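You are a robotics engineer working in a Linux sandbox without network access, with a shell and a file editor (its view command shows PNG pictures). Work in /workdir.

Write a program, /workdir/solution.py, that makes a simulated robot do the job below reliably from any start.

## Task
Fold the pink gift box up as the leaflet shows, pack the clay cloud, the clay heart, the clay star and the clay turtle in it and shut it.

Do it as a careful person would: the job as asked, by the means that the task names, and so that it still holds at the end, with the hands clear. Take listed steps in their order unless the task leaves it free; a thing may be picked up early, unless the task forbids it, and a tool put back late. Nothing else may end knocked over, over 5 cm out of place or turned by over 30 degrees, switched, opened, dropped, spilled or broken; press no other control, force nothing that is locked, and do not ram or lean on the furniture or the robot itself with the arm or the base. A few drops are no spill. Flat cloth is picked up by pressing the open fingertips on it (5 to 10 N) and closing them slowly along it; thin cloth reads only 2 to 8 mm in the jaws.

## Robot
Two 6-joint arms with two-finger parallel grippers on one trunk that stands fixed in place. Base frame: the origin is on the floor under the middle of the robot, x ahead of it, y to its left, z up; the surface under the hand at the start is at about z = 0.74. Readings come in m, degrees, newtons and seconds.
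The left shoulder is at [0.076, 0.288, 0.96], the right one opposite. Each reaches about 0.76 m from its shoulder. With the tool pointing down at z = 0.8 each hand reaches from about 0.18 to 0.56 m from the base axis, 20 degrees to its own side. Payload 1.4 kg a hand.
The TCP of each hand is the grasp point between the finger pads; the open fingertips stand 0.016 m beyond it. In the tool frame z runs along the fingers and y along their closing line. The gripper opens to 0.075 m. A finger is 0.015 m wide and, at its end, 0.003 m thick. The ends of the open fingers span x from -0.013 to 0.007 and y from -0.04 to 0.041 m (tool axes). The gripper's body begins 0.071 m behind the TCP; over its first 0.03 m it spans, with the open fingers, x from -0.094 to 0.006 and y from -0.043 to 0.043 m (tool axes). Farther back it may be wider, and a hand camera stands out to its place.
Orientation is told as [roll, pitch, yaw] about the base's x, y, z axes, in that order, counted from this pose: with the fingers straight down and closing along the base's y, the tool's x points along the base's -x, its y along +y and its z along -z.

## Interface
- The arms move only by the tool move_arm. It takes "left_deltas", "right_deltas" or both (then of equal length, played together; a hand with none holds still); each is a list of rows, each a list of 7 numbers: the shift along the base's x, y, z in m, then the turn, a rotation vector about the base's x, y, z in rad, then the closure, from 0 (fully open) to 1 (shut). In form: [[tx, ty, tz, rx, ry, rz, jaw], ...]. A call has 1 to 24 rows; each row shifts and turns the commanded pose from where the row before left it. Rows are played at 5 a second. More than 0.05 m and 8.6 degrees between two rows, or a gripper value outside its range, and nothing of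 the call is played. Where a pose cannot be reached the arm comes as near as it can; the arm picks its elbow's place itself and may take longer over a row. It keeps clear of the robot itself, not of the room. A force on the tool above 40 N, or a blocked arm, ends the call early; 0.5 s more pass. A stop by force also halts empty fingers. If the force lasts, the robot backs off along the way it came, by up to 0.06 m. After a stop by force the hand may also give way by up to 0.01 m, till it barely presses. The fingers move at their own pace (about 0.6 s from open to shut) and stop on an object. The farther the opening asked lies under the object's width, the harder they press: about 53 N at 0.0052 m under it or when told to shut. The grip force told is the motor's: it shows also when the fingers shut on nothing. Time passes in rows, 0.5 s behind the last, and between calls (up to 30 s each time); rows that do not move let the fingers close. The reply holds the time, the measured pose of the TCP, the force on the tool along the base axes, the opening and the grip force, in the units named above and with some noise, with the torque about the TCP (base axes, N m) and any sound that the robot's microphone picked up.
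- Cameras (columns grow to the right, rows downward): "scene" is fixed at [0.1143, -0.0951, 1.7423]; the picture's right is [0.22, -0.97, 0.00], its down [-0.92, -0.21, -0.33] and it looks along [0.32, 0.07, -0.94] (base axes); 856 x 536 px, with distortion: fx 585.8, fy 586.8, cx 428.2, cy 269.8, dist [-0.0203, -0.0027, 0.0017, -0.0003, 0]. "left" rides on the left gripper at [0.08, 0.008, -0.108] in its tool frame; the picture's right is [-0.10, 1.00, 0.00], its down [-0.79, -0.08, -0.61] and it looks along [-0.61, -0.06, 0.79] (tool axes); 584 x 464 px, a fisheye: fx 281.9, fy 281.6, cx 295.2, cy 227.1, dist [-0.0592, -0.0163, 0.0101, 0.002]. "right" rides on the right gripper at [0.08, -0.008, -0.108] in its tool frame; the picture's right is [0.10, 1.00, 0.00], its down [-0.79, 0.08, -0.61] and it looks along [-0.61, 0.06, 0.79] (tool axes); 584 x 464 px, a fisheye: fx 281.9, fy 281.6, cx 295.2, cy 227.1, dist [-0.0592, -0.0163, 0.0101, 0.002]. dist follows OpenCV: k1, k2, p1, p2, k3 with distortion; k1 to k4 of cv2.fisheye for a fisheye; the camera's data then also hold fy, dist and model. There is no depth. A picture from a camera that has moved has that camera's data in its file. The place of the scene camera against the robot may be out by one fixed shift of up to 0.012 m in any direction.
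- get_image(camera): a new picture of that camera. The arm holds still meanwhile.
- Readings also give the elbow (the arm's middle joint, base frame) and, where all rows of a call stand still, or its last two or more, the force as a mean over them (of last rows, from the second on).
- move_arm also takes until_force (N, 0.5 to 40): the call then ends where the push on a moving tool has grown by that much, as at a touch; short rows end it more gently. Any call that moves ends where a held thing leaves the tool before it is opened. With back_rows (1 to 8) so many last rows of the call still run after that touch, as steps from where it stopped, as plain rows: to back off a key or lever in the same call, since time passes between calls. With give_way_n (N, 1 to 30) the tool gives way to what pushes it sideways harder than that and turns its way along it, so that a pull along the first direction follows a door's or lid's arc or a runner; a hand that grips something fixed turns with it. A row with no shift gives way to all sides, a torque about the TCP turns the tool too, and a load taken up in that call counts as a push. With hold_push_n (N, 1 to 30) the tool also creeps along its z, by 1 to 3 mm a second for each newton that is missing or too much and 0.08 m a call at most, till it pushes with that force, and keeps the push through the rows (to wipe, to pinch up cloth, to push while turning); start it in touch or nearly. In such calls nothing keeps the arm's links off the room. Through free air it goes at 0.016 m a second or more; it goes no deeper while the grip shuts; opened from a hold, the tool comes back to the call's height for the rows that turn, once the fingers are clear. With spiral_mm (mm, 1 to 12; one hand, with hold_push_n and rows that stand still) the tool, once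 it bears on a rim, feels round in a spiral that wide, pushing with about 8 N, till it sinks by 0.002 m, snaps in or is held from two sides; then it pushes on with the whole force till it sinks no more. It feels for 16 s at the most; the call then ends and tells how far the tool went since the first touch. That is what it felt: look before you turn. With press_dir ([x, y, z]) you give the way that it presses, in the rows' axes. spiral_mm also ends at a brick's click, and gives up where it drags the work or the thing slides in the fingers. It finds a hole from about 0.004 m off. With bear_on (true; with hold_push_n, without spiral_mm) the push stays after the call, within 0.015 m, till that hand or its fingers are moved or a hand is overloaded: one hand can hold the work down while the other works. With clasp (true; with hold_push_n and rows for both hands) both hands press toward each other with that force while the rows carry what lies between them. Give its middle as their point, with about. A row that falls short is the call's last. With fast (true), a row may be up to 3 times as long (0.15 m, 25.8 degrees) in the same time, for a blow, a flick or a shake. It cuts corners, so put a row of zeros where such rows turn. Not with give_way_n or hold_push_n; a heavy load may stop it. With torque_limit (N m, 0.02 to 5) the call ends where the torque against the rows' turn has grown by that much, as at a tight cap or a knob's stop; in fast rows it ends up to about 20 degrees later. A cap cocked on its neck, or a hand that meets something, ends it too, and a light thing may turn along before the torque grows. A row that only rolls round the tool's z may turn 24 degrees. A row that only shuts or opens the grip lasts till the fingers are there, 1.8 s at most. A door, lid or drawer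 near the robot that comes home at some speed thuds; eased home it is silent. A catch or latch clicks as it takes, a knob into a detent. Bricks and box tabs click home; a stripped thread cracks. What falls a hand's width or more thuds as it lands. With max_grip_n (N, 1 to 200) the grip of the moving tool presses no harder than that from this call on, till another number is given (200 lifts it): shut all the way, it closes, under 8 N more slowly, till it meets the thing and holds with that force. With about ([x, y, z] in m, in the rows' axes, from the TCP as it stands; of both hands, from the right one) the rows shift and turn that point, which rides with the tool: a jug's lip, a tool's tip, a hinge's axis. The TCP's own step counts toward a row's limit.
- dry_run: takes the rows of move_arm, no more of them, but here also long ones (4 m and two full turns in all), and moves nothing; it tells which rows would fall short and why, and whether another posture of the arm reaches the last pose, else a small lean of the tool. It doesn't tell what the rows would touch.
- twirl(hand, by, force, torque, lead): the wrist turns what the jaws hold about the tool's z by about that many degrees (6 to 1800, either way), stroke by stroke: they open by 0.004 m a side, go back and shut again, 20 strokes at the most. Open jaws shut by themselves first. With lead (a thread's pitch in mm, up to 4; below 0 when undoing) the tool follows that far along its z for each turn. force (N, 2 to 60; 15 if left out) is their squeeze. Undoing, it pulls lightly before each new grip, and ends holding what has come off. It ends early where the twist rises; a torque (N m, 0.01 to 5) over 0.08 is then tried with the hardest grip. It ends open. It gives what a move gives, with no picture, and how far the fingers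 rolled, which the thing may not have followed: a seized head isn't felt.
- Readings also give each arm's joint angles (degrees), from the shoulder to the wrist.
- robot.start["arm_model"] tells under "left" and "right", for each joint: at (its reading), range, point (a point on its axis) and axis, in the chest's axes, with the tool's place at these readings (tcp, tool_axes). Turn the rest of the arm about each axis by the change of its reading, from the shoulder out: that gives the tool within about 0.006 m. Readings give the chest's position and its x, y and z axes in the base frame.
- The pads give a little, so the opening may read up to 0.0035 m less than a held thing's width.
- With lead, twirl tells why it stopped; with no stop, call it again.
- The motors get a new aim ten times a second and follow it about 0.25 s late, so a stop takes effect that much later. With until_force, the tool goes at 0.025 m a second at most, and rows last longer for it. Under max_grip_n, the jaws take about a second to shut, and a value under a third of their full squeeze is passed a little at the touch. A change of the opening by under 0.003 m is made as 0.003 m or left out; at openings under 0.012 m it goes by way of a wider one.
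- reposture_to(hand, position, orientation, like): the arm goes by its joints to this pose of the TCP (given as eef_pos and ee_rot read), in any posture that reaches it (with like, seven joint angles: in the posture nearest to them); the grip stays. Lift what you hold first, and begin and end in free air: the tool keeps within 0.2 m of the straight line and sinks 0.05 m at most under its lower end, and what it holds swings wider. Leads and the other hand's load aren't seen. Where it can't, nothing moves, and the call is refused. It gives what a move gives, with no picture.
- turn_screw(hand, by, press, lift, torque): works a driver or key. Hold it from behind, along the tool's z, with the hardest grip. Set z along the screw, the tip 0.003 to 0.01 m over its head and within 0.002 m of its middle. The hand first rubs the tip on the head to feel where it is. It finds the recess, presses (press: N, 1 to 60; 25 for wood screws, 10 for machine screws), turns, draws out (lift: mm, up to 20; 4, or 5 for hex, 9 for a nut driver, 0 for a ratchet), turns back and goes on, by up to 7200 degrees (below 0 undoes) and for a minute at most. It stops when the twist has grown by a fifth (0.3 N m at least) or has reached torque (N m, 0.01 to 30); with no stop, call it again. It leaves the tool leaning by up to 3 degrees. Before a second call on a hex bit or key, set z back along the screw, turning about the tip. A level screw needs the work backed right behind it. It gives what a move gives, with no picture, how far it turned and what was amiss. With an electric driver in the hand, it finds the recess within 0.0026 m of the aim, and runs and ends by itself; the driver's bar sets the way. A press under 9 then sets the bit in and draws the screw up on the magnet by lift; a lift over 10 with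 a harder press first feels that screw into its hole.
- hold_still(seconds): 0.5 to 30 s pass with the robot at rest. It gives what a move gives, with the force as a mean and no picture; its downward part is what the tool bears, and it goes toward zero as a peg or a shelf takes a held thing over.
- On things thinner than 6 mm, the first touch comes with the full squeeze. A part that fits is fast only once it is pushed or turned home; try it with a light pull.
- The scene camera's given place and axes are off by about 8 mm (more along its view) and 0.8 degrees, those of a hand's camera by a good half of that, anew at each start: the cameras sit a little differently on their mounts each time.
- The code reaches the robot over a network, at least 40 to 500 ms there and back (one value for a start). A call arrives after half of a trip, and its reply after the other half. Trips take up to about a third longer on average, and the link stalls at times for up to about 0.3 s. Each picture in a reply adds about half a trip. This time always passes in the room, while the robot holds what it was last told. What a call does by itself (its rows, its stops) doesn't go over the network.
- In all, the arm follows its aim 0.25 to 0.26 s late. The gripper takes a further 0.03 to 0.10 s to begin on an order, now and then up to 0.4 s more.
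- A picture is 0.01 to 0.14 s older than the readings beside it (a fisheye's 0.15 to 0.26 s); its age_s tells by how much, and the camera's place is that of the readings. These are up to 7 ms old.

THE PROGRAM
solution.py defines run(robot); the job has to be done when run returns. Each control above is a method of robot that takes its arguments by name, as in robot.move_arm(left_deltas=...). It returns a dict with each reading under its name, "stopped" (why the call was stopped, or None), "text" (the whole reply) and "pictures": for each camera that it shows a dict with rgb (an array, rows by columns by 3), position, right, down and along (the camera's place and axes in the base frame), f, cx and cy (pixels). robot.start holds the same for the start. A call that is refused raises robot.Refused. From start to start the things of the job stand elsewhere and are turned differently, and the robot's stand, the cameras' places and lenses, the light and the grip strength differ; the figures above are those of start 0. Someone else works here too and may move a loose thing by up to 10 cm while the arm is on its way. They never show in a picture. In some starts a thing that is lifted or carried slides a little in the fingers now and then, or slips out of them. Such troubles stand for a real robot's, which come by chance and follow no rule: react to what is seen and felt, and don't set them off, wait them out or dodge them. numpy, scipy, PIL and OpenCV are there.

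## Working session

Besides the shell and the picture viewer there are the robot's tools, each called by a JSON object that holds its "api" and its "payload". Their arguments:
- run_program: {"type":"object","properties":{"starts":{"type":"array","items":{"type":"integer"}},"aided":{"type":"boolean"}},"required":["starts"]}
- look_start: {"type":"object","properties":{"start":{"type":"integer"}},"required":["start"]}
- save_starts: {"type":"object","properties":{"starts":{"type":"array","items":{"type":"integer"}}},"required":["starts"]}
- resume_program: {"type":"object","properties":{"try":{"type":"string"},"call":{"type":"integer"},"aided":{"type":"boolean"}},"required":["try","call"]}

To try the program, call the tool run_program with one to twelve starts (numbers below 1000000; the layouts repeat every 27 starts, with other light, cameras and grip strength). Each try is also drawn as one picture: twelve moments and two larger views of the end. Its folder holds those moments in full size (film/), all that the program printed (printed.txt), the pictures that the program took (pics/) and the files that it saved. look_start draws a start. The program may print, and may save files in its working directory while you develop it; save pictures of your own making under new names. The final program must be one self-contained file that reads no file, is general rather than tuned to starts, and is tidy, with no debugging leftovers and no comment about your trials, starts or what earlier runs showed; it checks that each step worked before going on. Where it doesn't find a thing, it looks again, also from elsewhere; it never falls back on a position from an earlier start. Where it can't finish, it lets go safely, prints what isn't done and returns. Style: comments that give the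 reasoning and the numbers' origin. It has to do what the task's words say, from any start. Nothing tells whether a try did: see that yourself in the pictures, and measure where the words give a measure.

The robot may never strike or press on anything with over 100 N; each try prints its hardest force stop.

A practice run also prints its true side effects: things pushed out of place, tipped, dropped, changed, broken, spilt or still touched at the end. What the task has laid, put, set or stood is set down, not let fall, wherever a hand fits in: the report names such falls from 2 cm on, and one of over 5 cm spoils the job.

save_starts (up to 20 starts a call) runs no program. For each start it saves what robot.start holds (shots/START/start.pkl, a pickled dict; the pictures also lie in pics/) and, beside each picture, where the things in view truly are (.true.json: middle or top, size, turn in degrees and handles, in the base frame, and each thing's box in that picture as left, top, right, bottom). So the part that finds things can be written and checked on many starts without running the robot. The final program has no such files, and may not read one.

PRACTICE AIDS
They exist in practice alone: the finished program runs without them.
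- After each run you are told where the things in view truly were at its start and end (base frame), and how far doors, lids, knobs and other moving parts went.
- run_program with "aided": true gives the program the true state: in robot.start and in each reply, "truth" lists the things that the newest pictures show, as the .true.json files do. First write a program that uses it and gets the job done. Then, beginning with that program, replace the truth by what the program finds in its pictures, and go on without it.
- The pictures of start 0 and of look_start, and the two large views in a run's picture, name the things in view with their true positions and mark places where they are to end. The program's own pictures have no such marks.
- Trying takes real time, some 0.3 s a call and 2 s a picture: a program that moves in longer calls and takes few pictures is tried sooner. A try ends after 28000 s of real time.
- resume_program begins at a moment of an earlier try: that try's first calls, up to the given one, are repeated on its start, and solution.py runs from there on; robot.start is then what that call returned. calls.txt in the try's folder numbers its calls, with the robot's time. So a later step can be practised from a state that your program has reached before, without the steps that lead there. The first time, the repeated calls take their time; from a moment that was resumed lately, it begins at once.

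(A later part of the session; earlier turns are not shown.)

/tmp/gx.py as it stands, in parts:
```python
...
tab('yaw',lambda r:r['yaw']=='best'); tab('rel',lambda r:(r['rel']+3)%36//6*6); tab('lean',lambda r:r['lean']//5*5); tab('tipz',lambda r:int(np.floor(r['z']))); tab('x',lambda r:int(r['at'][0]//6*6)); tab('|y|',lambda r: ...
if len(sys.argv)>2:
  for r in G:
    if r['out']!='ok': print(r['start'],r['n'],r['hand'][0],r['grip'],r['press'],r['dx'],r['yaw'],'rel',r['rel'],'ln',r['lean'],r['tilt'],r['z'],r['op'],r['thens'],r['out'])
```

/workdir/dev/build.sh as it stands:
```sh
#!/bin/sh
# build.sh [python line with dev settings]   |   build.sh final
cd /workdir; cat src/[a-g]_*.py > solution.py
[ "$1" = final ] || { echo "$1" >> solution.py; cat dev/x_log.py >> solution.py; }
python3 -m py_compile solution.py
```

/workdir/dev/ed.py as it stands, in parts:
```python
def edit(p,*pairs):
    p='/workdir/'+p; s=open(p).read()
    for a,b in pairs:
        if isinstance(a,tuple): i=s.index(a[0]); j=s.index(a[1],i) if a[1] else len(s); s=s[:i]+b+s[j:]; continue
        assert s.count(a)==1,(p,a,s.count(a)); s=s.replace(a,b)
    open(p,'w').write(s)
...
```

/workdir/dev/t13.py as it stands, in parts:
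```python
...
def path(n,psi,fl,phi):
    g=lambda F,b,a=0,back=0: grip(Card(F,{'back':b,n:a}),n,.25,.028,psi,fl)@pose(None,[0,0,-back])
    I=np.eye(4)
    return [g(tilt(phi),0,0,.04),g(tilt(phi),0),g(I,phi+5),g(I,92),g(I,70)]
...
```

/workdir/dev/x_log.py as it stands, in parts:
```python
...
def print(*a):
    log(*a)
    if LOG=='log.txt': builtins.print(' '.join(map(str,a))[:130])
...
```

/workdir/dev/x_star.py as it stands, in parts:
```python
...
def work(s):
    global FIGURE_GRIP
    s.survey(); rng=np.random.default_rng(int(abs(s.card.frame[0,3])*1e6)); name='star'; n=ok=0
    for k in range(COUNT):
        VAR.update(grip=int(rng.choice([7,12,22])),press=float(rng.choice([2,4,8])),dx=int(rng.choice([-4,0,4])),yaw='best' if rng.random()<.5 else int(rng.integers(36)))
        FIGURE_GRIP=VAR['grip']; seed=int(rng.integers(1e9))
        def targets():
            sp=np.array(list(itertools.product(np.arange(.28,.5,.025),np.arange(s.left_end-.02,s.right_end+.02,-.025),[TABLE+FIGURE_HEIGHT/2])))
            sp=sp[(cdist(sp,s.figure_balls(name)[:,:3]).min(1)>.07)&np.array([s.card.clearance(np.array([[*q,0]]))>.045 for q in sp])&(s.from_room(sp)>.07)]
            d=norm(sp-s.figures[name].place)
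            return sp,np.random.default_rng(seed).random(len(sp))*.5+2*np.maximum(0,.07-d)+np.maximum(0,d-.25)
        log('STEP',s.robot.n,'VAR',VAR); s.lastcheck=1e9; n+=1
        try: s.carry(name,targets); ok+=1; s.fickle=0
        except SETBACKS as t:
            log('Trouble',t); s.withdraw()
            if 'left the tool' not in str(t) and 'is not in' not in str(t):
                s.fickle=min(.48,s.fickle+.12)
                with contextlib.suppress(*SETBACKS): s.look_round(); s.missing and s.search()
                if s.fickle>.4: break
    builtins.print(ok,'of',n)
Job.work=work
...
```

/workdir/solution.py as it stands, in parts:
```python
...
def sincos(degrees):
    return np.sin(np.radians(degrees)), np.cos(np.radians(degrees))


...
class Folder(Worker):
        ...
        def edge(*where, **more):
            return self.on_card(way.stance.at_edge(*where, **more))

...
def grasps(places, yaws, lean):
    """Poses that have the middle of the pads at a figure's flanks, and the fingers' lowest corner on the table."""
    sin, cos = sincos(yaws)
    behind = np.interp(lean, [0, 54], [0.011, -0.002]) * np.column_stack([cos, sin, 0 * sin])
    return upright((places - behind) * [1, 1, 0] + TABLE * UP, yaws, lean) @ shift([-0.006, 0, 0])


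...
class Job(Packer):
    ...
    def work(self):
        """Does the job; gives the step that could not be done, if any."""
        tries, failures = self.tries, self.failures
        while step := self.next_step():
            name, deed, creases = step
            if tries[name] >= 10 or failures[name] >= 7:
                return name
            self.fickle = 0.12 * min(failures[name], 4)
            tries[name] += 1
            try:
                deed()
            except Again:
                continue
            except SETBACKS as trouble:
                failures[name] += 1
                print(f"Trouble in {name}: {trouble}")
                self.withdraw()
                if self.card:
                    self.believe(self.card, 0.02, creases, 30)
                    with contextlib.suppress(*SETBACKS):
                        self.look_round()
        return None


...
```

```bash
cd /workdir
python3 - <<'E'
import sys; sys.path.insert(0,'dev'); from ed import *
edit('dev/x_star.py',
("VAR.update(grip=int(rng.choice([7,12,22])),press=float(rng.choice([2,4,8])),dx=int(rng.choice([-4,0,4])),yaw='best' if rng.random()<.5 else int(rng.integers(36)))",
 "VAR.update(grip=int(rng.choice([12,18])),press=float(rng.choice([2.5,4])),dx=int(rng.choice([-4,-7,-10])),yaw='best'); name=str(rng.choice(['star','heart','turtle','cloud'],p=[.4,.25,.25,.1]))"),
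("            if 'left the tool' not in str(t) and 'is not in' not in str(t):","            if 'left the tool' not in str(t) and 'is not in' not in str(t) and 'no way' not in str(t):"),
("    builtins.print(ok,'of',n)","    return '%d of %d'%(ok,n)"))
E
dev/build.sh "PEEK=False; COUNT=40"; cat dev/x_star.py >> solution.py; python3 -m py_compile solution.py && echo ok
```

```text
ok
```

{"api": "run_program", "payload": {"starts": [111,212,205,204,211,76,98,112], "aided": true}}

```text
start 111: the program ran to its end; ended at 816 s after 484 calls; force stops 0; side effects: none; picture: runs/081_start111/film.png
truly, at the start (base frame, m): pink gift box middle [0.416, -0.057, 0.741], turned 170.0 degrees; clay cloud middle [0.644, 0.155, 0.749], turned 78.0 degrees; pink gift box inside top [0.416, -0.059, 0.743], turned 170.0 degrees; clay heart middle [0.587, -0.27, 0.749], turned -73.0 degrees; clay star middle [0.262, -0.202, 0.749], turned -92.0 degrees; clay turtle middle [0.22, -0.063, 0.749], turned 86.0 degrees; pink gift box right front ear middle [0.334, 0.066, 0.741], turned to -0.0 degrees (shut 90.0, open 0.0); pink gift box right lid wing middle [0.29, -0.251, 0.741], turned to 0.0 degrees (shut 90.0, open 0.0); pink gift box right side middle [0.316, -0.04, 0.741], turned to -0.0 degrees (shut 90.0, open 0.0); pink gift box lid middle [0.381, -0.264, 0.741], turned to 0.0 degrees (shut 90.0, open 0.0); pink gift box right back ear middle [0.298, -0.145, 0.741], turned to 0.0 degrees (shut 90.0, open 0.0); pink gift box back wall middle [0.398, -0.163, 0.741], turned to -0.0 degrees (shut 90.0, open 0.0); pink gift box lid flap middle [0.364, -0.359, 0.741], turned to 0.0 degrees (shut 90.0, open 0.0); pink gift box front wall middle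 [0.435, 0.048, 0.741], turned to -0.0 degrees (shut 90.0, open 0.0); pink gift box wall top middle [0.44, 0.077, 0.741], turned to -0.0 degrees (shut 90.0, open 0.0); pink gift box inner wall middle [0.445, 0.105, 0.741], turned to 0.0 degrees (shut 90.0, open 0.0)
truly, at the end (base frame, m): pink gift box middle [0.413, -0.057, 0.742], turned 170.0 degrees; clay cloud middle [0.332, 0.173, 0.749], turned 9.0 degrees; pink gift box inside top [0.413, -0.059, 0.743], turned 170.0 degrees; clay heart middle [0.274, 0.122, 0.749], turned -76.0 degrees; clay star middle [0.483, 0.171, 0.749], turned -75.0 degrees; clay turtle middle [0.253, -0.176, 0.749], turned 92.0 degrees; pink gift box right lid wing middle [0.285, -0.25, 0.742], turned to -0.0 degrees (shut 90.0, open 0.0); pink gift box lid flap middle [0.359, -0.359, 0.742], turned to 0.0 degrees (shut 90.0, open 0.0); pink gift box lid middle [0.376, -0.263, 0.742], turned to 0.0 degrees (shut 90.0, open 0.0); pink gift box right back ear middle [0.294, -0.145, 0.742], turned to 0.0 degrees (shut 90.0, open 0.0); pink gift box back wall middle [0.394, -0.163, 0.742], turned to -0.0 degrees (shut 90.0, open 0.0); pink gift box left lid wing middle [0.466, -0.283, 0.742], turned to -0.0 degrees (shut 90.0, open 0.0); pink gift box right front ear middle [0.331, 0.066, 0.742], turned to 0.0 degrees (shut 90.0, open 0.0); pink gift box right side middle [0.312, -0.039, 0.742], turned to 0.0 degrees (shut 90.0, open 0.0); pink gift box left back ear middle [0.495, -0.18, 0.742], turned to 0.0 degrees (shut 90.0, open 0.0); pink gift box inner wall middle [0.442, 0.105, 0.742], turned to -0.0 degrees (shut 90.0, open 0.0)
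truly, parts that move: pink gift box right front ear turns from 90 (shut) to 0 (open) degrees: -0 at the start, -0 to -0 on the way, 0 at the end; pink gift box right lid wing turns from 90 (shut) to 0 (open) degrees: 0 at the start, 0 to 0 on the way, -0 at the end; pink gift box right side turns from 90 (shut) to 0 (open) degrees: -0 at the start, -0 to -0 on the way, 0 at the end; pink gift box lid turns from 90 (shut) to 0 (open) degrees: 0 at the start, 0 to 0 on the way, 0 at the end; pink gift box right back ear turns from 90 (shut) to 0 (open) degrees: 0 at the start, 0 to 0 on the way, 0 at the end; pink gift box back wall turns from 90 (shut) to 0 (open) degrees: -0 at the start, -0 to -0 on the way, -0 at the end; pink gift box lid flap turns from 90 (shut) to 0 (open) degrees: 0 at the start, 0 to 0 on the way, 0 at the end; pink gift box front wall turns from 90 (shut) to 0 (open) degrees: -0 at the start, -0 to -0 on the way, 0 at the end
Not done: 21 of 40, and what follows it.

start 212: the program ran to its end; ended at 1456 s after 760 calls; force stops 0; side effects: none; picture: runs/081_start212/film.png
truly, at the start (base frame, m): pink gift box middle [0.342, -0.066, 0.741], turned -100.0 degrees; clay cloud middle [0.328, 0.141, 0.749], turned -33.0 degrees; pink gift box inside top [0.344, -0.066, 0.743], turned -100.0 degrees; clay heart middle [0.494, 0.191, 0.749], turned -65.0 degrees; clay star middle [0.444, -0.276, 0.749], turned 81.0 degrees; clay turtle middle [0.697, -0.238, 0.749], turned -87.0 degrees; pink gift box left front ear middle [0.255, 0.053, 0.741], turned to -0.0 degrees (shut 90.0, open 0.0); pink gift box left side middle [0.36, 0.035, 0.741], turned to -0.0 degrees (shut 90.0, open 0.0); pink gift box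 front wall middle [0.237, -0.047, 0.741], turned to -0.0 degrees (shut 90.0, open 0.0); pink gift box wall top middle [0.208, -0.042, 0.741], turned to -0.0 degrees (shut 90.0, open 0.0); pink gift box inner wall middle [0.18, -0.037, 0.741], turned to 0.0 degrees (shut 90.0, open 0.0); pink gift box left back ear middle [0.465, 0.015, 0.741], turned to 0.0 degrees (shut 90.0, open 0.0); pink gift box right front ear middle [0.218, -0.147, 0.741], turned to -0.0 degrees (shut 90.0, open 0.0); pink gift box back wall middle [0.448, -0.085, 0.741], turned to -0.0 degrees (shut 90.0, open 0.0); pink gift box right side middle [0.324, -0.167, 0.741], turned to -0.0 degrees (shut 90.0, open 0.0); pink gift box left lid wing middle [0.568, -0.014, 0.741], turned to 0.0 degrees (shut 90.0, open 0.0)
truly, at the end (base frame, m): pink gift box middle [0.342, -0.066, 0.741], turned -100.0 degrees; clay cloud middle [0.396, 0.261, 0.749], turned -75.0 degrees; pink gift box inside top [0.344, -0.066, 0.743], turned -100.0 degrees; clay heart middle [0.499, 0.105, 0.749], turned 118.0 degrees; clay star middle [0.424, 0.384, 0.749], turned 179.0 degrees; clay turtle middle [0.345, 0.158, 0.749], turned -31.0 degrees; pink gift box right side middle [0.324, -0.167, 0.741], turned to -0.0 degrees (shut 90.0, open 0.0); pink gift box right front ear middle [0.218, -0.147, 0.741], turned to -0.0 degrees (shut 90.0, open 0.0); pink gift box right back ear middle [0.429, -0.185, 0.741], turned to 0.0 degrees (shut 90.0, open 0.0); pink gift box left front ear middle [0.255, 0.053, 0.741], turned to -0.0 degrees (shut 90.0, open 0.0); pink gift box front wall middle [0.237, -0.047, 0.741], turned to -0.0 degrees (shut 90.0, open 0.0); pink gift box wall top middle [0.208, -0.042, 0.741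], turned to -0.0 degrees (shut 90.0, open 0.0); pink gift box inner wall middle [0.18, -0.037, 0.741], turned to 0.0 degrees (shut 90.0, open 0.0); pink gift box left side middle [0.36, 0.035, 0.741], turned to -0.0 degrees (shut 90.0, open 0.0); pink gift box back wall middle [0.448, -0.085, 0.741], turned to -0.0 degrees (shut 90.0, open 0.0); pink gift box right lid wing middle [0.535, -0.194, 0.741], turned to 0.0 degrees (shut 90.0, open 0.0)
truly, parts that move: pink gift box left front ear turns from 90 (shut) to 0 (open) degrees: -0 at the start, -0 to -0 on the way, -0 at the end; pink gift box left side turns from 90 (shut) to 0 (open) degrees: -0 at the start, -0 to -0 on the way, -0 at the end; pink gift box front wall turns from 90 (shut) to 0 (open) degrees: -0 at the start, -0 to -0 on the way, -0 at the end; pink gift box wall top turns from 90 (shut) to 0 (open) degrees: -0 at the start, -0 to -0 on the way, -0 at the end; pink gift box inner wall turns from 90 (shut) to 0 (open) degrees: 0 at the start, 0 to 0 on the way, 0 at the end; pink gift box left back ear turns from 90 (shut) to 0 (open) degrees: 0 at the start, 0 to 0 on the way, 0 at the end; pink gift box right front ear turns from 90 (shut) to 0 (open) degrees: -0 at the start, -0 to -0 on the way, -0 at the end; pink gift box back wall turns from 90 (shut) to 0 (open) degrees: -0 at the start, -0 to -0 on the way, -0 at the end
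Not done: 40 of 40, and what follows it.

start 205: the program ran to its end; ended at 1503 s after 711 calls; force stops 0; side effects: none; picture: runs/081_start205/film.png
truly, at the start (base frame, m): pink gift box middle [0.425, -0.007, 0.741], turned -93.0 degrees; clay cloud middle [0.34, 0.222, 0.749], turned -35.0 degrees; pink gift box inside top [0.427, -0.007, 0.743], turned -93.0 degrees; clay heart middle [0.467, 0.324, 0.749], turned -115.0 degrees; clay star middle [0.381, -0.269, 0.749], turned -31.0 degrees; clay turtle middle [0.458, -0.196, 0.749], turned -45.0 degrees; pink gift box left front ear middle [0.323, 0.101, 0.741], turned to -0.0 degrees (shut 90.0, open 0.0); pink gift box left side middle [0.431, 0.095, 0.741], turned to -0.0 degrees (shut 90.0, open 0.0); pink gift box front wall middle [0.318, -0.001, 0.741], turned to -0.0 degrees (shut 90.0, open 0.0); pink gift box wall top middle [0.289, 0.001, 0.741], turned to -0.0 degrees (shut 90.0, open 0.0); pink gift box inner wall middle [0.261, 0.002, 0.741], turned to 0.0 degrees (shut 90.0, open 0.0); pink gift box left back ear middle [0.537, 0.089, 0.741], turned to 0.0 degrees (shut 90.0, open 0.0); pink gift box back wall middle [0.532, -0.013, 0.741], turned to -0.0 degrees (shut 90.0, open 0.0); pink gift box right front ear middle [0.312, -0.103, 0.741], turned to -0.0 degrees (shut 90.0, open 0.0); pink gift box right side middle [0.419, -0.109, 0.741], turned to -0.0 degrees (shut 90.0, open 0.0); pink gift box left lid wing middle [0.642, 0.073, 0.741], turned to 0.0 degrees (shut 90.0, open 0.0)
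truly, at the end (base frame, m): pink gift box middle [0.425, -0.007, 0.741], turned -93.0 degrees; clay cloud middle [0.408, 0.368, 0.749], turned 25.0 degrees; pink gift box inside top [0.427, -0.007, 0.743], turned -93.0 degrees; clay heart middle [0.485, 0.294, 0.749], turned 149.0 degrees; clay star middle [0.489, -0.229, 0.749], turned -64.0 degrees; clay turtle middle [0.387, -0.176, 0.749], turned -178.0 degrees; pink gift box right front ear middle [0.312, -0.103, 0.741], turned to -0.0 degrees (shut 90.0, open 0.0); pink gift box left front ear middle [0.323, 0.101, 0.741], turned to -0.0 degrees (shut 90.0, open 0.0); pink gift box right side middle [0.419, -0.109, 0.741], turned to -0.0 degrees (shut 90.0, open 0.0); pink gift box left side middle [0.431, 0.095, 0.741], turned to -0.0 degrees (shut 90.0, open 0.0); pink gift box inner wall middle [0.261, 0.002, 0.741], turned to 0.0 degrees (shut 90.0, open 0.0); pink gift box wall top middle [0.289, 0.001, 0.741], turned to -0.0 degrees (shut 90.0, open 0.0); pink gift box front wall middle [0.318, -0.001, 0.741], turned to -0.0 degrees (shut 90.0, open 0.0); pink gift box right back ear middle [0.526, -0.115, 0.741], turned to 0.0 degrees (shut 90.0, open 0.0); pink gift box left back ear middle [0.537, 0.089, 0.741], turned to 0.0 degrees (shut 90.0, open 0.0)
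truly, parts that move: pink gift box left front ear turns from 90 (shut) to 0 (open) degrees: -0 at the start, -0 to -0 on the way, -0 at the end; pink gift box left side turns from 90 (shut) to 0 (open) degrees: -0 at the start, -0 to -0 on the way, -0 at the end; pink gift box front wall turns from 90 (shut) to 0 (open) degrees: -0 at the start, -0 to -0 on the way, -0 at the end; pink gift box wall top turns from 90 (shut) to 0 (open) degrees: -0 at the start, -0 to -0 on the way, -0 at the end; pink gift box inner wall turns from 90 (shut) to 0 (open) degrees: 0 at the start, 0 to 0 on the way, 0 at the end; pink gift box left back ear turns from 90 (shut) to 0 (open) degrees: 0 at the start, 0 to 0 on the way, 0 at the end; pink gift box back wall turns from 90 (shut) to 0 (open) degrees: -0 at the start, -0 to -0 on the way, -0 at the end; pink gift box right front ear turns from 90 (shut) to 0 (open) degrees: -0 at the start, -0 to -0 on the way, -0 at the end
Not done: 40 of 40, and what follows it.

start 204: the program ran to its end; ended at 1383 s after 752 calls; force stops 0; side effects: none; picture: runs/081_start204/film.png
truly, at the start (base frame, m): pink gift box middle [0.391, -0.077, 0.741], turned -80.0 degrees; clay cloud middle [0.441, 0.287, 0.749], turned 59.0 degrees; pink gift box inside top [0.393, -0.077, 0.743], turned -80.0 degrees; clay heart middle [0.538, 0.203, 0.749], turned -160.0 degrees; clay star middle [0.724, -0.168, 0.749], turned -41.0 degrees; clay turtle middle [0.531, -0.236, 0.749], turned -69.0 degrees; pink gift box left side middle [0.373, 0.024, 0.741], turned to -0.0 degrees (shut 90.0, open 0.0); pink gift box left front ear middle [0.268, 0.005, 0.741], turned to -0.0 degrees (shut 90.0, open 0.0);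 pink gift box left back ear middle [0.478, 0.042, 0.741], turned to 0.0 degrees (shut 90.0, open 0.0); pink gift box front wall middle [0.286, -0.096, 0.741], turned to -0.0 degrees (shut 90.0, open 0.0); pink gift box wall top middle [0.257, -0.101, 0.741], turned to -0.0 degrees (shut 90.0, open 0.0); pink gift box inner wall middle [0.229, -0.106, 0.741], turned to 0.0 degrees (shut 90.0, open 0.0); pink gift box back wall middle [0.497, -0.058, 0.741], turned to -0.0 degrees (shut 90.0, open 0.0); pink gift box left lid wing middle [0.584, 0.051, 0.741], turned to 0.0 degrees (shut 90.0, open 0.0); pink gift box right side middle [0.409, -0.177, 0.741], turned to -0.0 degrees (shut 90.0, open 0.0); pink gift box right front ear middle [0.304, -0.196, 0.741], turned to -0.0 degrees (shut 90.0, open 0.0)
truly, at the end (base frame, m): pink gift box middle [0.389, -0.079, 0.742], turned -81.0 degrees; clay cloud middle [0.484, 0.384, 0.749], turned 126.0 degrees; pink gift box inside top [0.39, -0.079, 0.743], turned -81.0 degrees; clay heart middle [0.425, 0.21, 0.749], turned -36.0 degrees; clay star middle [0.283, 0.362, 0.749], turned -31.0 degrees; clay turtle middle [0.428, 0.134, 0.749], turned 3.0 degrees; pink gift box right front ear middle [0.299, -0.197, 0.742], turned to 0.0 degrees (shut 90.0, open 0.0); pink gift box right side middle [0.405, -0.18, 0.742], turned to -0.0 degrees (shut 90.0, open 0.0); pink gift box inner wall middle [0.226, -0.105, 0.742], turned to -0.0 degrees (shut 90.0, open 0.0); pink gift box wall top middle [0.254, -0.101, 0.742], turned to -0.0 degrees (shut 90.0, open 0.0); pink gift box front wall middle [0.283, -0.096, 0.742], turned to -0.0 degrees (shut 90.0, open 0.0); pink gift box right back ear middle [0.51, -0.163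, 0.742], turned to 0.0 degrees (shut 90.0, open 0.0); pink gift box left front ear middle [0.267, 0.005, 0.742], turned to 0.0 degrees (shut 90.0, open 0.0); pink gift box left side middle [0.373, 0.022, 0.742], turned to 0.0 degrees (shut 90.0, open 0.0); pink gift box left back ear middle [0.478, 0.038, 0.742], turned to 0.0 degrees (shut 90.0, open 0.0); pink gift box back wall middle [0.495, -0.062, 0.742], turned to -0.0 degrees (shut 90.0, open 0.0)
truly, parts that move: pink gift box left side turns from 90 (shut) to 0 (open) degrees: -0 at the start, -0 to -0 on the way, 0 at the end; pink gift box left front ear turns from 90 (shut) to 0 (open) degrees: -0 at the start, -0 to -0 on the way, 0 at the end; pink gift box left back ear turns from 90 (shut) to 0 (open) degrees: 0 at the start, 0 to 0 on the way, 0 at the end; pink gift box front wall turns from 90 (shut) to 0 (open) degrees: -0 at the start, -0 to -0 on the way, -0 at the end; pink gift box wall top turns from 90 (shut) to 0 (open) degrees: -0 at the start, -0 to -0 on the way, -0 at the end; pink gift box inner wall turns from 90 (shut) to 0 (open) degrees: 0 at the start, 0 to 0 on the way, -0 at the end; pink gift box back wall turns from 90 (shut) to 0 (open) degrees: -0 at the start, -0 to -0 on the way, -0 at the end; pink gift box left lid wing turns from 90 (shut) to 0 (open) degrees: 0 at the start, 0 to 0 on the way, 0 at the end
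Not done: 39 of 40, and what follows it.

start 211: the program ran to its end; ended at 1389 s after 738 calls; force stops 0; side effects: none; picture: runs/081_start211/film.png
truly, at the start (base frame, m): pink gift box middle [0.452, -0.051, 0.741], turned -117.0 degrees; clay cloud middle [0.514, 0.162, 0.749], turned -30.0 degrees; pink gift box inside top [0.453, -0.051, 0.743], turned -117.0 degrees; clay heart middle [0.502, 0.307, 0.749], turned -28.0 degrees; clay star middle [0.645, -0.326, 0.749], turned 1.0 degrees; clay turtle middle [0.478, -0.332, 0.749], turned -115.0 degrees; pink gift box left front ear middle [0.402, 0.089, 0.741], turned to -0.0 degrees (shut 90.0, open 0.0); pink gift box inner wall middle [0.305, 0.024, 0.741], turned to 0.0 degrees (shut 90.0, open 0.0); pink gift box wall top middle [0.33, 0.011, 0.741], turned to -0.0 degrees (shut 90.0, open 0.0); pink gift box front wall middle [0.356, -0.002, 0.741], turned to -0.0 degrees (shut 90.0, open 0.0); pink gift box left side middle [0.498, 0.041, 0.741], turned to -0.0 degrees (shut 90.0, open 0.0); pink gift box right front ear middle [0.31, -0.093, 0.741], turned to -0.0 degrees (shut 90.0, open 0.0); pink gift box right side middle [0.406, -0.142, 0.741], turned to -0.0 degrees (shut 90.0, open 0.0); pink gift box left back ear middle [0.593, -0.008, 0.741], turned to 0.0 degrees (shut 90.0, open 0.0); pink gift box back wall middle [0.548, -0.099, 0.741], turned to -0.0 degrees (shut 90.0, open 0.0); pink gift box right back ear middle [0.501, -0.19, 0.741], turned to 0.0 degrees (shut 90.0, open 0.0)
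truly, at the end (base frame, m): pink gift box middle [0.452, -0.051, 0.741], turned -117.0 degrees; clay cloud middle [0.352, 0.228, 0.749], turned 36.0 degrees; pink gift box inside top [0.453, -0.051, 0.743], turned -117.0 degrees; clay heart middle [0.322, 0.301, 0.749], turned -87.0 degrees; clay star middle [0.438, -0.244, 0.749], turned 13.0 degrees; clay turtle middle [0.358, -0.244, 0.749], turned 20.0 degrees; pink gift box right front ear middle [0.31, -0.093, 0.741], turned to -0.0 degrees (shut 90.0, open 0.0); pink gift box right side middle [0.406, -0.142, 0.741], turned to -0.0 degrees (shut 90.0, open 0.0); pink gift box right back ear middle [0.501, -0.19, 0.741], turned to 0.0 degrees (shut 90.0, open 0.0); pink gift box left front ear middle [0.402, 0.089, 0.741], turned to -0.0 degrees (shut 90.0, open 0.0); pink gift box inner wall middle [0.305, 0.024, 0.741], turned to 0.0 degrees (shut 90.0, open 0.0); pink gift box wall top middle [0.33, 0.011, 0.741], turned to -0.0 degrees (shut 90.0, open 0.0); pink gift box front wall middle [0.356, -0.002, 0.741], turned to -0.0 degrees (shut 90.0, open 0.0); pink gift box right lid wing middle [0.6, -0.228, 0.741], turned to 0.0 degrees (shut 90.0, open 0.0); pink gift box back wall middle [0.548, -0.099, 0.741], turned to -0.0 degrees (shut 90.0, open 0.0); pink gift box left side middle [0.498, 0.041, 0.741], turned to -0.0 degrees (shut 90.0, open 0.0)
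truly, parts that move: pink gift box left front ear turns from 90 (shut) to 0 (open) degrees: -0 at the start, -0 to -0 on the way, -0 at the end; pink gift box inner wall turns from 90 (shut) to 0 (open) degrees: 0 at the start, 0 to 0 on the way, 0 at the end; pink gift box wall top turns from 90 (shut) to 0 (open) degrees: -0 at the start, -0 to -0 on the way, -0 at the end; pink gift box front wall turns from 90 (shut) to 0 (open) degrees: -0 at the start, -0 to -0 on the way, -0 at the end; pink gift box left side turns from 90 (shut) to 0 (open) degrees: -0 at the start, -0 to -0 on the way, -0 at the end; pink gift box right front ear turns from 90 (shut) to 0 (open) degrees: -0 at the start, -0 to -0 on the way, -0 at the end; pink gift box right side turns from 90 (shut) to 0 (open) degrees: -0 at the start, -0 to -0 on the way, -0 at the end; pink gift box left back ear turns from 90 (shut) to 0 (open) degrees: 0 at the start, 0 to 0 on the way, 0 at the end
Not done: 40 of 40, and what follows it.

start 76: the program ran to its end; ended at 1300 s after 749 calls; force stops 0; side effects: none; picture: runs/081_start76/film.png
truly, at the start (base frame, m): pink gift box middle [0.452, -0.051, 0.741], turned -117.0 degrees; clay cloud middle [0.514, 0.162, 0.749], turned -30.0 degrees; pink gift box inside top [0.453, -0.051, 0.743], turned -117.0 degrees; clay heart middle [0.502, 0.307, 0.749], turned -28.0 degrees; clay star middle [0.645, -0.326, 0.749], turned 1.0 degrees; clay turtle middle [0.478, -0.332, 0.749], turned -115.0 degrees; pink gift box inner wall middle [0.305, 0.024, 0.741], turned to 0.0 degrees (shut 90.0, open 0.0); pink gift box left front ear middle [0.402, 0.089, 0.741], turned to -0.0 degrees (shut 90.0, open 0.0);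 pink gift box wall top middle [0.33, 0.011, 0.741], turned to -0.0 degrees (shut 90.0, open 0.0); pink gift box front wall middle [0.356, -0.002, 0.741], turned to -0.0 degrees (shut 90.0, open 0.0); pink gift box left side middle [0.498, 0.041, 0.741], turned to -0.0 degrees (shut 90.0, open 0.0); pink gift box right front ear middle [0.31, -0.093, 0.741], turned to -0.0 degrees (shut 90.0, open 0.0); pink gift box right side middle [0.406, -0.142, 0.741], turned to -0.0 degrees (shut 90.0, open 0.0); pink gift box left back ear middle [0.593, -0.008, 0.741], turned to 0.0 degrees (shut 90.0, open 0.0); pink gift box back wall middle [0.548, -0.099, 0.741], turned to -0.0 degrees (shut 90.0, open 0.0); pink gift box right back ear middle [0.501, -0.19, 0.741], turned to 0.0 degrees (shut 90.0, open 0.0)
truly, at the end (base frame, m): pink gift box middle [0.452, -0.051, 0.741], turned -117.0 degrees; clay cloud middle [0.453, 0.284, 0.749], turned 3.0 degrees; pink gift box inside top [0.453, -0.051, 0.743], turned -117.0 degrees; clay heart middle [0.305, 0.332, 0.749], turned 89.0 degrees; clay star middle [0.364, -0.244, 0.749], turned -88.0 degrees; clay turtle middle [0.289, -0.234, 0.749], turned 164.0 degrees; pink gift box right side middle [0.406, -0.142, 0.741], turned to -0.0 degrees (shut 90.0, open 0.0); pink gift box right front ear middle [0.31, -0.093, 0.741], turned to -0.0 degrees (shut 90.0, open 0.0); pink gift box right back ear middle [0.501, -0.19, 0.741], turned to 0.0 degrees (shut 90.0, open 0.0); pink gift box left front ear middle [0.402, 0.089, 0.741], turned to -0.0 degrees (shut 90.0, open 0.0); pink gift box inner wall middle [0.305, 0.024, 0.741], turned to 0.0 degrees (shut 90.0, open 0.0); pink gift box wall top middle [0.33, 0.011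, 0.741], turned to -0.0 degrees (shut 90.0, open 0.0); pink gift box front wall middle [0.356, -0.002, 0.741], turned to -0.0 degrees (shut 90.0, open 0.0); pink gift box right lid wing middle [0.6, -0.228, 0.741], turned to 0.0 degrees (shut 90.0, open 0.0); pink gift box back wall middle [0.548, -0.099, 0.741], turned to -0.0 degrees (shut 90.0, open 0.0); pink gift box left side middle [0.498, 0.041, 0.741], turned to -0.0 degrees (shut 90.0, open 0.0)
truly, parts that move: pink gift box inner wall turns from 90 (shut) to 0 (open) degrees: 0 at the start, 0 to 0 on the way, 0 at the end; pink gift box left front ear turns from 90 (shut) to 0 (open) degrees: -0 at the start, -0 to -0 on the way, -0 at the end; pink gift box wall top turns from 90 (shut) to 0 (open) degrees: -0 at the start, -0 to -0 on the way, -0 at the end; pink gift box front wall turns from 90 (shut) to 0 (open) degrees: -0 at the start, -0 to -0 on the way, -0 at the end; pink gift box left side turns from 90 (shut) to 0 (open) degrees: -0 at the start, -0 to -0 on the way, -0 at the end; pink gift box right front ear turns from 90 (shut) to 0 (open) degrees: -0 at the start, -0 to -0 on the way, -0 at the end; pink gift box right side turns from 90 (shut) to 0 (open) degrees: -0 at the start, -0 to -0 on the way, -0 at the end; pink gift box left back ear turns from 90 (shut) to 0 (open) degrees: 0 at the start, 0 to 0 on the way, 0 at the end
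Not done: 40 of 40, and what follows it.

start 98: the program ran to its end; ended at 1299 s after 731 calls; force stops 0; side effects: none; picture: runs/081_start98/film.png
truly, at the start (base frame, m): pink gift box middle [0.313, -0.11, 0.741], turned -106.0 degrees; clay cloud middle [0.481, 0.097, 0.749], turned -7.0 degrees; pink gift box inside top [0.315, -0.11, 0.743], turned -106.0 degrees; clay heart middle [0.399, 0.048, 0.749], turned -7.0 degrees; clay star middle [0.595, -0.299, 0.749], turned 74.0 degrees; clay turtle middle [0.248, -0.301, 0.749], turned -80.0 degrees; pink gift box right back ear middle [0.388, -0.237, 0.741], turned to 0.0 degrees (shut 90.0, open 0.0); pink gift box right side middle [0.285, -0.208, 0.741], turned to -0.0 degrees (shut 90.0, open 0.0); pink gift box left front ear middle [0.238, 0.018, 0.741], turned to -0.0 degrees (shut 90.0, open 0.0); pink gift box left side middle [0.341, -0.012, 0.741], turned to -0.0 degrees (shut 90.0, open 0.0); pink gift box right lid wing middle [0.492, -0.257, 0.741], turned to 0.0 degrees (shut 90.0, open 0.0); pink gift box back wall middle [0.416, -0.139, 0.741], turned to -0.0 degrees (shut 90.0, open 0.0); pink gift box front wall middle [0.21, -0.08, 0.741], turned to -0.0 degrees (shut 90.0, open 0.0); pink gift box wall top middle [0.182, -0.072, 0.741], turned to -0.0 degrees (shut 90.0, open 0.0); pink gift box inner wall middle [0.155, -0.064, 0.741], turned to 0.0 degrees (shut 90.0, open 0.0); pink gift box right front ear middle [0.182, -0.178, 0.741], turned to -0.0 degrees (shut 90.0, open 0.0)
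truly, at the end (base frame, m): pink gift box middle [0.313, -0.11, 0.741], turned -106.0 degrees; clay cloud middle [0.351, 0.198, 0.749], turned 58.0 degrees; pink gift box inside top [0.315, -0.11, 0.743], turned -106.0 degrees; clay heart middle [0.457, 0.275, 0.749], turned 27.0 degrees; clay star middle [0.281, 0.201, 0.749], turned 94.0 degrees; clay turtle middle [0.356, 0.077, 0.749], turned -145.0 degrees; pink gift box right side middle [0.285, -0.208, 0.741], turned to -0.0 degrees (shut 90.0, open 0.0); pink gift box right front ear middle [0.182, -0.178, 0.741], turned to -0.0 degrees (shut 90.0, open 0.0); pink gift box right back ear middle [0.388, -0.237, 0.741], turned to 0.0 degrees (shut 90.0, open 0.0); pink gift box front wall middle [0.21, -0.08, 0.741], turned to -0.0 degrees (shut 90.0, open 0.0); pink gift box back wall middle [0.416, -0.139, 0.741], turned to -0.0 degrees (shut 90.0, open 0.0); pink gift box wall top middle [0.182, -0.072, 0.741], turned to -0.0 degrees (shut 90.0, open 0.0); pink gift box right lid wing middle [0.492, -0.257, 0.741], turned to 0.0 degrees (shut 90.0, open 0.0); pink gift box inner wall middle [0.155, -0.064, 0.741], turned to 0.0 degrees (shut 90.0, open 0.0); pink gift box left front ear middle [0.238, 0.018, 0.741], turned to -0.0 degrees (shut 90.0, open 0.0); pink gift box lid middle [0.514, -0.168, 0.741], turned to 0.0 degrees (shut 90.0, open 0.0)
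truly, parts that move: pink gift box right back ear turns from 90 (shut) to 0 (open) degrees: 0 at the start, 0 to 0 on the way, 0 at the end; pink gift box right side turns from 90 (shut) to 0 (open) degrees: -0 at the start, -0 to -0 on the way, -0 at the end; pink gift box left front ear turns from 90 (shut) to 0 (open) degrees: -0 at the start, -0 to -0 on the way, -0 at the end; pink gift box left side turns from 90 (shut) to 0 (open) degrees: -0 at the start, -0 to -0 on the way, -0 at the end; pink gift box right lid wing turns from 90 (shut) to 0 (open) degrees: 0 at the start, 0 to 0 on the way, 0 at the end; pink gift box back wall turns from 90 (shut) to 0 (open) degrees: -0 at the start, -0 to -0 on the way, -0 at the end; pink gift box front wall turns from 90 (shut) to 0 (open) degrees: -0 at the start, -0 to -0 on the way, -0 at the end; pink gift box wall top turns from 90 (shut) to 0 (open) degrees: -0 at the start, -0 to -0 on the way, -0 at the end
Not done: 40 of 40, and what follows it.

start 112: the program ran to its end; ended at 1256 s after 722 calls; force stops 0; side effects: none; picture: runs/081_start112/film.png
truly, at the start (base frame, m): pink gift box middle [0.302, 0.079, 0.741], turned -102.0 degrees; clay cloud middle [0.352, 0.308, 0.749], turned -136.0 degrees; pink gift box inside top [0.303, 0.079, 0.743], turned -102.0 degrees; clay heart middle [0.331, 0.42, 0.749], turned -89.0 degrees; clay star middle [0.572, -0.137, 0.749], turned 153.0 degrees; clay turtle middle [0.294, -0.099, 0.749], turned -35.0 degrees; pink gift box right side middle [0.281, -0.021, 0.741], turned to -0.0 degrees (shut 90.0, open 0.0); pink gift box right front ear middle [0.176, 0.001, 0.741], turned to -0.0 degrees (shut 90.0, open 0.0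); pink gift box right back ear middle [0.386, -0.042, 0.741], turned to 0.0 degrees (shut 90.0, open 0.0); pink gift box front wall middle [0.197, 0.101, 0.741], turned to -0.0 degrees (shut 90.0, open 0.0); pink gift box back wall middle [0.407, 0.058, 0.741], turned to -0.0 degrees (shut 90.0, open 0.0); pink gift box wall top middle [0.168, 0.107, 0.741], turned to -0.0 degrees (shut 90.0, open 0.0); pink gift box left side middle [0.322, 0.179, 0.741], turned to -0.0 degrees (shut 90.0, open 0.0); pink gift box inner wall middle [0.14, 0.112, 0.741], turned to -0.0 degrees (shut 90.0, open 0.0); pink gift box left front ear middle [0.217, 0.201, 0.741], turned to -0.0 degrees (shut 90.0, open 0.0); pink gift box left back ear middle [0.427, 0.158, 0.741], turned to 0.0 degrees (shut 90.0, open 0.0)
truly, at the end (base frame, m): pink gift box middle [0.302, 0.079, 0.741], turned -102.0 degrees; clay cloud middle [0.278, 0.285, 0.749], turned -107.0 degrees; pink gift box inside top [0.303, 0.079, 0.743], turned -102.0 degrees; clay heart middle [0.349, 0.256, 0.749], turned 148.0 degrees; clay star middle [0.269, -0.118, 0.749], turned 156.0 degrees; clay turtle middle [0.39, -0.118, 0.749], turned 45.0 degrees; pink gift box left front ear middle [0.217, 0.201, 0.741], turned to -0.0 degrees (shut 90.0, open 0.0); pink gift box left side middle [0.322, 0.179, 0.741], turned to -0.0 degrees (shut 90.0, open 0.0); pink gift box front wall middle [0.197, 0.101, 0.741], turned to -0.0 degrees (shut 90.0, open 0.0); pink gift box wall top middle [0.168, 0.107, 0.741], turned to -0.0 degrees (shut 90.0, open 0.0); pink gift box inner wall middle [0.14, 0.112, 0.741], turned to -0.0 degrees (shut 90.0, open 0.0); pink gift box left back ear middle [0.427, 0.158, 0.741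], turned to 0.0 degrees (shut 90.0, open 0.0); pink gift box right side middle [0.281, -0.021, 0.741], turned to -0.0 degrees (shut 90.0, open 0.0); pink gift box back wall middle [0.407, 0.058, 0.741], turned to -0.0 degrees (shut 90.0, open 0.0); box leaflet middle [0.595, 0.403, 0.873], turned -106.0 degrees; pink gift box right back ear middle [0.386, -0.042, 0.741], turned to 0.0 degrees (shut 90.0, open 0.0)
truly, parts that move: pink gift box right side turns from 90 (shut) to 0 (open) degrees: -0 at the start, -0 to -0 on the way, -0 at the end; pink gift box right front ear turns from 90 (shut) to 0 (open) degrees: -0 at the start, -0 to -0 on the way, -0 at the end; pink gift box right back ear turns from 90 (shut) to 0 (open) degrees: 0 at the start, 0 to 0 on the way, 0 at the end; pink gift box front wall turns from 90 (shut) to 0 (open) degrees: -0 at the start, -0 to -0 on the way, -0 at the end; pink gift box back wall turns from 90 (shut) to 0 (open) degrees: -0 at the start, -0 to -0 on the way, -0 at the end; pink gift box wall top turns from 90 (shut) to 0 (open) degrees: -0 at the start, -0 to -0 on the way, -0 at the end; pink gift box left side turns from 90 (shut) to 0 (open) degrees: -0 at the start, -0 to -0 on the way, -0 at the end; pink gift box inner wall turns from 90 (shut) to 0 (open) degrees: -0 at the start, -0 to -0 on the way, -0 at the end
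Not done: 39 of 40, and what follows it.
```

```bash
cd /workdir; dev/build.sh final; cmp solution.py old/solution_077.py && echo restored; sed -i "s/^if len(sys.argv)>2:/tab('nd',lambda r:(r['name'][:2],r['dx']))\nif len(sys.argv)>2:/; s/print(r\['start'\],r\['n'\],/print(r['start'],r['n'],r['name'],/" /tmp/gx.py; python3 /tmp/gx.py 081 v
```

```text
restored
Counter({('ok', None): 299, ('other', 'no way to carry the star'): 9, ('other', 'no way to carry the turtle'): 6, ('other', 'no way to carry the heart'): 4, ('left', None): 1, ('left0', 'stopped in row 1 (left hand): the held thing left '): 1})
grip 12: 0/174  18: 1/126
press 2.5: 0/159  4.0: 1/141
dx -10: 0/97  -7: 1/106  -4: 0/97
start 111: 0/21  112: 1/40  204: 0/39  205: 0/40  211: 0/40  212: 0/40  76: 0/40  98: 0/40
name cloud: 0/28  heart: 1/73  star: 0/119  turtle: 0/80
hand left: 1/171  right: 0/129
yaw True: 1/300
rel 0: 0/30  6: 0/33  12: 1/36  18: 0/112  24: 0/52  30: 0/37
lean 0: 1/300
tipz -4: 0/1  -3: 0/65  -2: 0/124  -1: 1/99  0: 0/9  1: 0/2
x -24: 0/1  -18: 0/16  -12: 0/46  -6: 1/114  0: 0/97  6: 0/20  12: 0/6
|y| 0: 0/163  5: 0/95  10: 1/30  15: 0/9  20: 0/3
op 26: 0/1  28: 0/6  30: 0/73  32: 0/27  34: 0/38  36: 1/153  38: 0/1  42: 0/1
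gp (12, 2.5): 0/94  (12, 4.0): 0/80  (18, 2.5): 0/65  (18, 4.0): 1/61
tilt False: 1/294  True: 0/6
nd ('cl', -10): 0/8  ('cl', -7): 0/12  ('cl', -4): 0/8  ('he', -10): 0/21  ('he', -7): 1/29  ('he', -4): 0/23  ('st', -10): 0/41  ('st', -7): 0/38  ('st', -4): 0/40  ('tu', -10): 0/27  ('tu', -7): 0/27  ('tu', -4): 0/26
112 350 heart l 18 4.0 -7 best rel 13 ln 0 0 -0.1 37.0 [37.0] left
```

```bash
cd /workdir; grep -B6 "^Trouble stopped in row 1" runs/081_start204/log.txt | cut -c1-150; grep -n "grasps(" src/*.py; python3 - <<'E'
import sys; sys.path.insert(0,'dev'); from ed import *
edit(G,
("""    sin, cos = sincos(yaws)
    behind = np.interp(lean, [0, 54], [0.011, -0.002]) * np.column_stack([cos, sin, 0 * sin])
""","""    # That corner is at the tool's x = 0.006, the middle at 0.002; a dome is squeezed out past the slanted edge.
    sin, cos = sincos(yaws)
    behind = 0.004 * np.column_stack([cos, sin, 0 * sin])
"""),
("""            if tries[name] >= 10 or failures[name] >= 7:
""","""            patience = 7 if creases else 14  # card wears with each go, a figure does not
            if failures[name] >= patience or tries[name] >= patience + 3:
"""))
E
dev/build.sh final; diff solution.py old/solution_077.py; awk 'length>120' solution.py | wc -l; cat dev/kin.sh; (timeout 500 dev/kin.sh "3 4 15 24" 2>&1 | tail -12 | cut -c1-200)
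```

```text
      then 28.6 g 16
      then 28.6 g 15
   look 454 l ok 103/0 [2 2 0] 
STEP 454 VAR {'grip': 12, 'press': 2.5, 'dx': -7, 'yaw': 'best'}
   look 457 l ok 121/1 [1 2 1] 
   !! 462 {'stopped': 'stopped in row 1 (left hand): the held thing left the tool; the commanded pose is now the measured one'}
Trouble stopped in row 1 (left hand): the held thing left the tool; the commanded pose is now the measured one
src/g_job.py:13:def grasps(places, yaws, lean):
src/g_job.py:163:        return self.best_pose(arm, name, grasps(figure.place, YAWS, lean), 0.07, costs)
src/g_job.py:171:                second, down = self.best_pose(arm, name, grasps(places, yaws, lean), 0.048,
2327d2326
<     # That corner is at the tool's x = 0.006, the middle at 0.002; a dome is squeezed out past the slanted edge.
2329c2328
<     behind = 0.004 * np.column_stack([cos, sin, 0 * sin])
---
>     behind = np.interp(lean, [0, 54], [0.011, -0.002]) * np.column_stack([cos, sin, 0 * sin])
2725,2726c2724
<             patience = 7 if creases else 14  # card wears with each go, a figure does not
<             if failures[name] >= patience or tries[name] >= patience + 3:
---
>             if tries[name] >= 10 or failures[name] >= 7:
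0
#!/bin/sh
cd /workdir; S="$1"; shift; for n in $S; do echo $n; done | xargs -P 2 -I{} sh -c "timeout 400 python3 dev/kin.py {} $* 2>&1 | tail -12"
4 ok 103s robot 1092s putuas pustas pustas rafisi:1.45 rafisi:1.00 ralesi:0.82 fo4ea:0.67 fo3ea:0.65 fo2ea:0.36 fo1ea:0.40 rafr:0.10 rofrov:0.28 raba:0.53 belewi:0.72 beriwi:0.45 befl:0.65 pacl:0.88 p
3 ok 109s robot 1201s <t r0.29 l40 ro29 b22> putuas pustas <hH r0.53 l38 ro-0 b22> puheas puheas rafisi:1.52 rafisi:1.00 rarisi:0.87 fo4ea:0.52 fo3ea:0.51 fo2ea:0.36 fo1ea:0.52 rafr:0.53 rofrov:0.75 r
24 ok 96s robot 1213s puclas puheas pustas pustas pustas <t r0.57 l32 ro-0 b22> putuas putuas putuas rafisi:1.87 rafisi:0.90 ralesi:0.85 fo4ea:0.67 fo3ea:0.65 fo2ea:0.36 fo1ea:0.51 rafr:0.51 rofrov:0.
15 ok 103s robot 1084s puheas putuas putuas <s r0.68 l56 ro39 b22> pustas pustas rafisi:0.94 ralesi:0.85 fo4ea:0.54 fo3ea:0.55 fo2ea:0.43 fo1ea:0.41 rafr:0.48 rofrov:0.80 raba:0.77 belewi:0.62 beriwi:
```

```bash
cd /workdir; python3 - <<'E'
import sys; sys.path.insert(0,'dev'); from ed import *
edit(G,("the middle at 0.002; a dome is squeezed out past the slanted edge.","the pads' middle at 0.002; off the middle a dome is squeezed out."))
E
dev/build.sh final; awk 'length>120' solution.py | wc -l; cp solution.py old/solution_082.py; rm -rf /tmp/src_082; cp -r src /tmp/src_082
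```

```text
0
```

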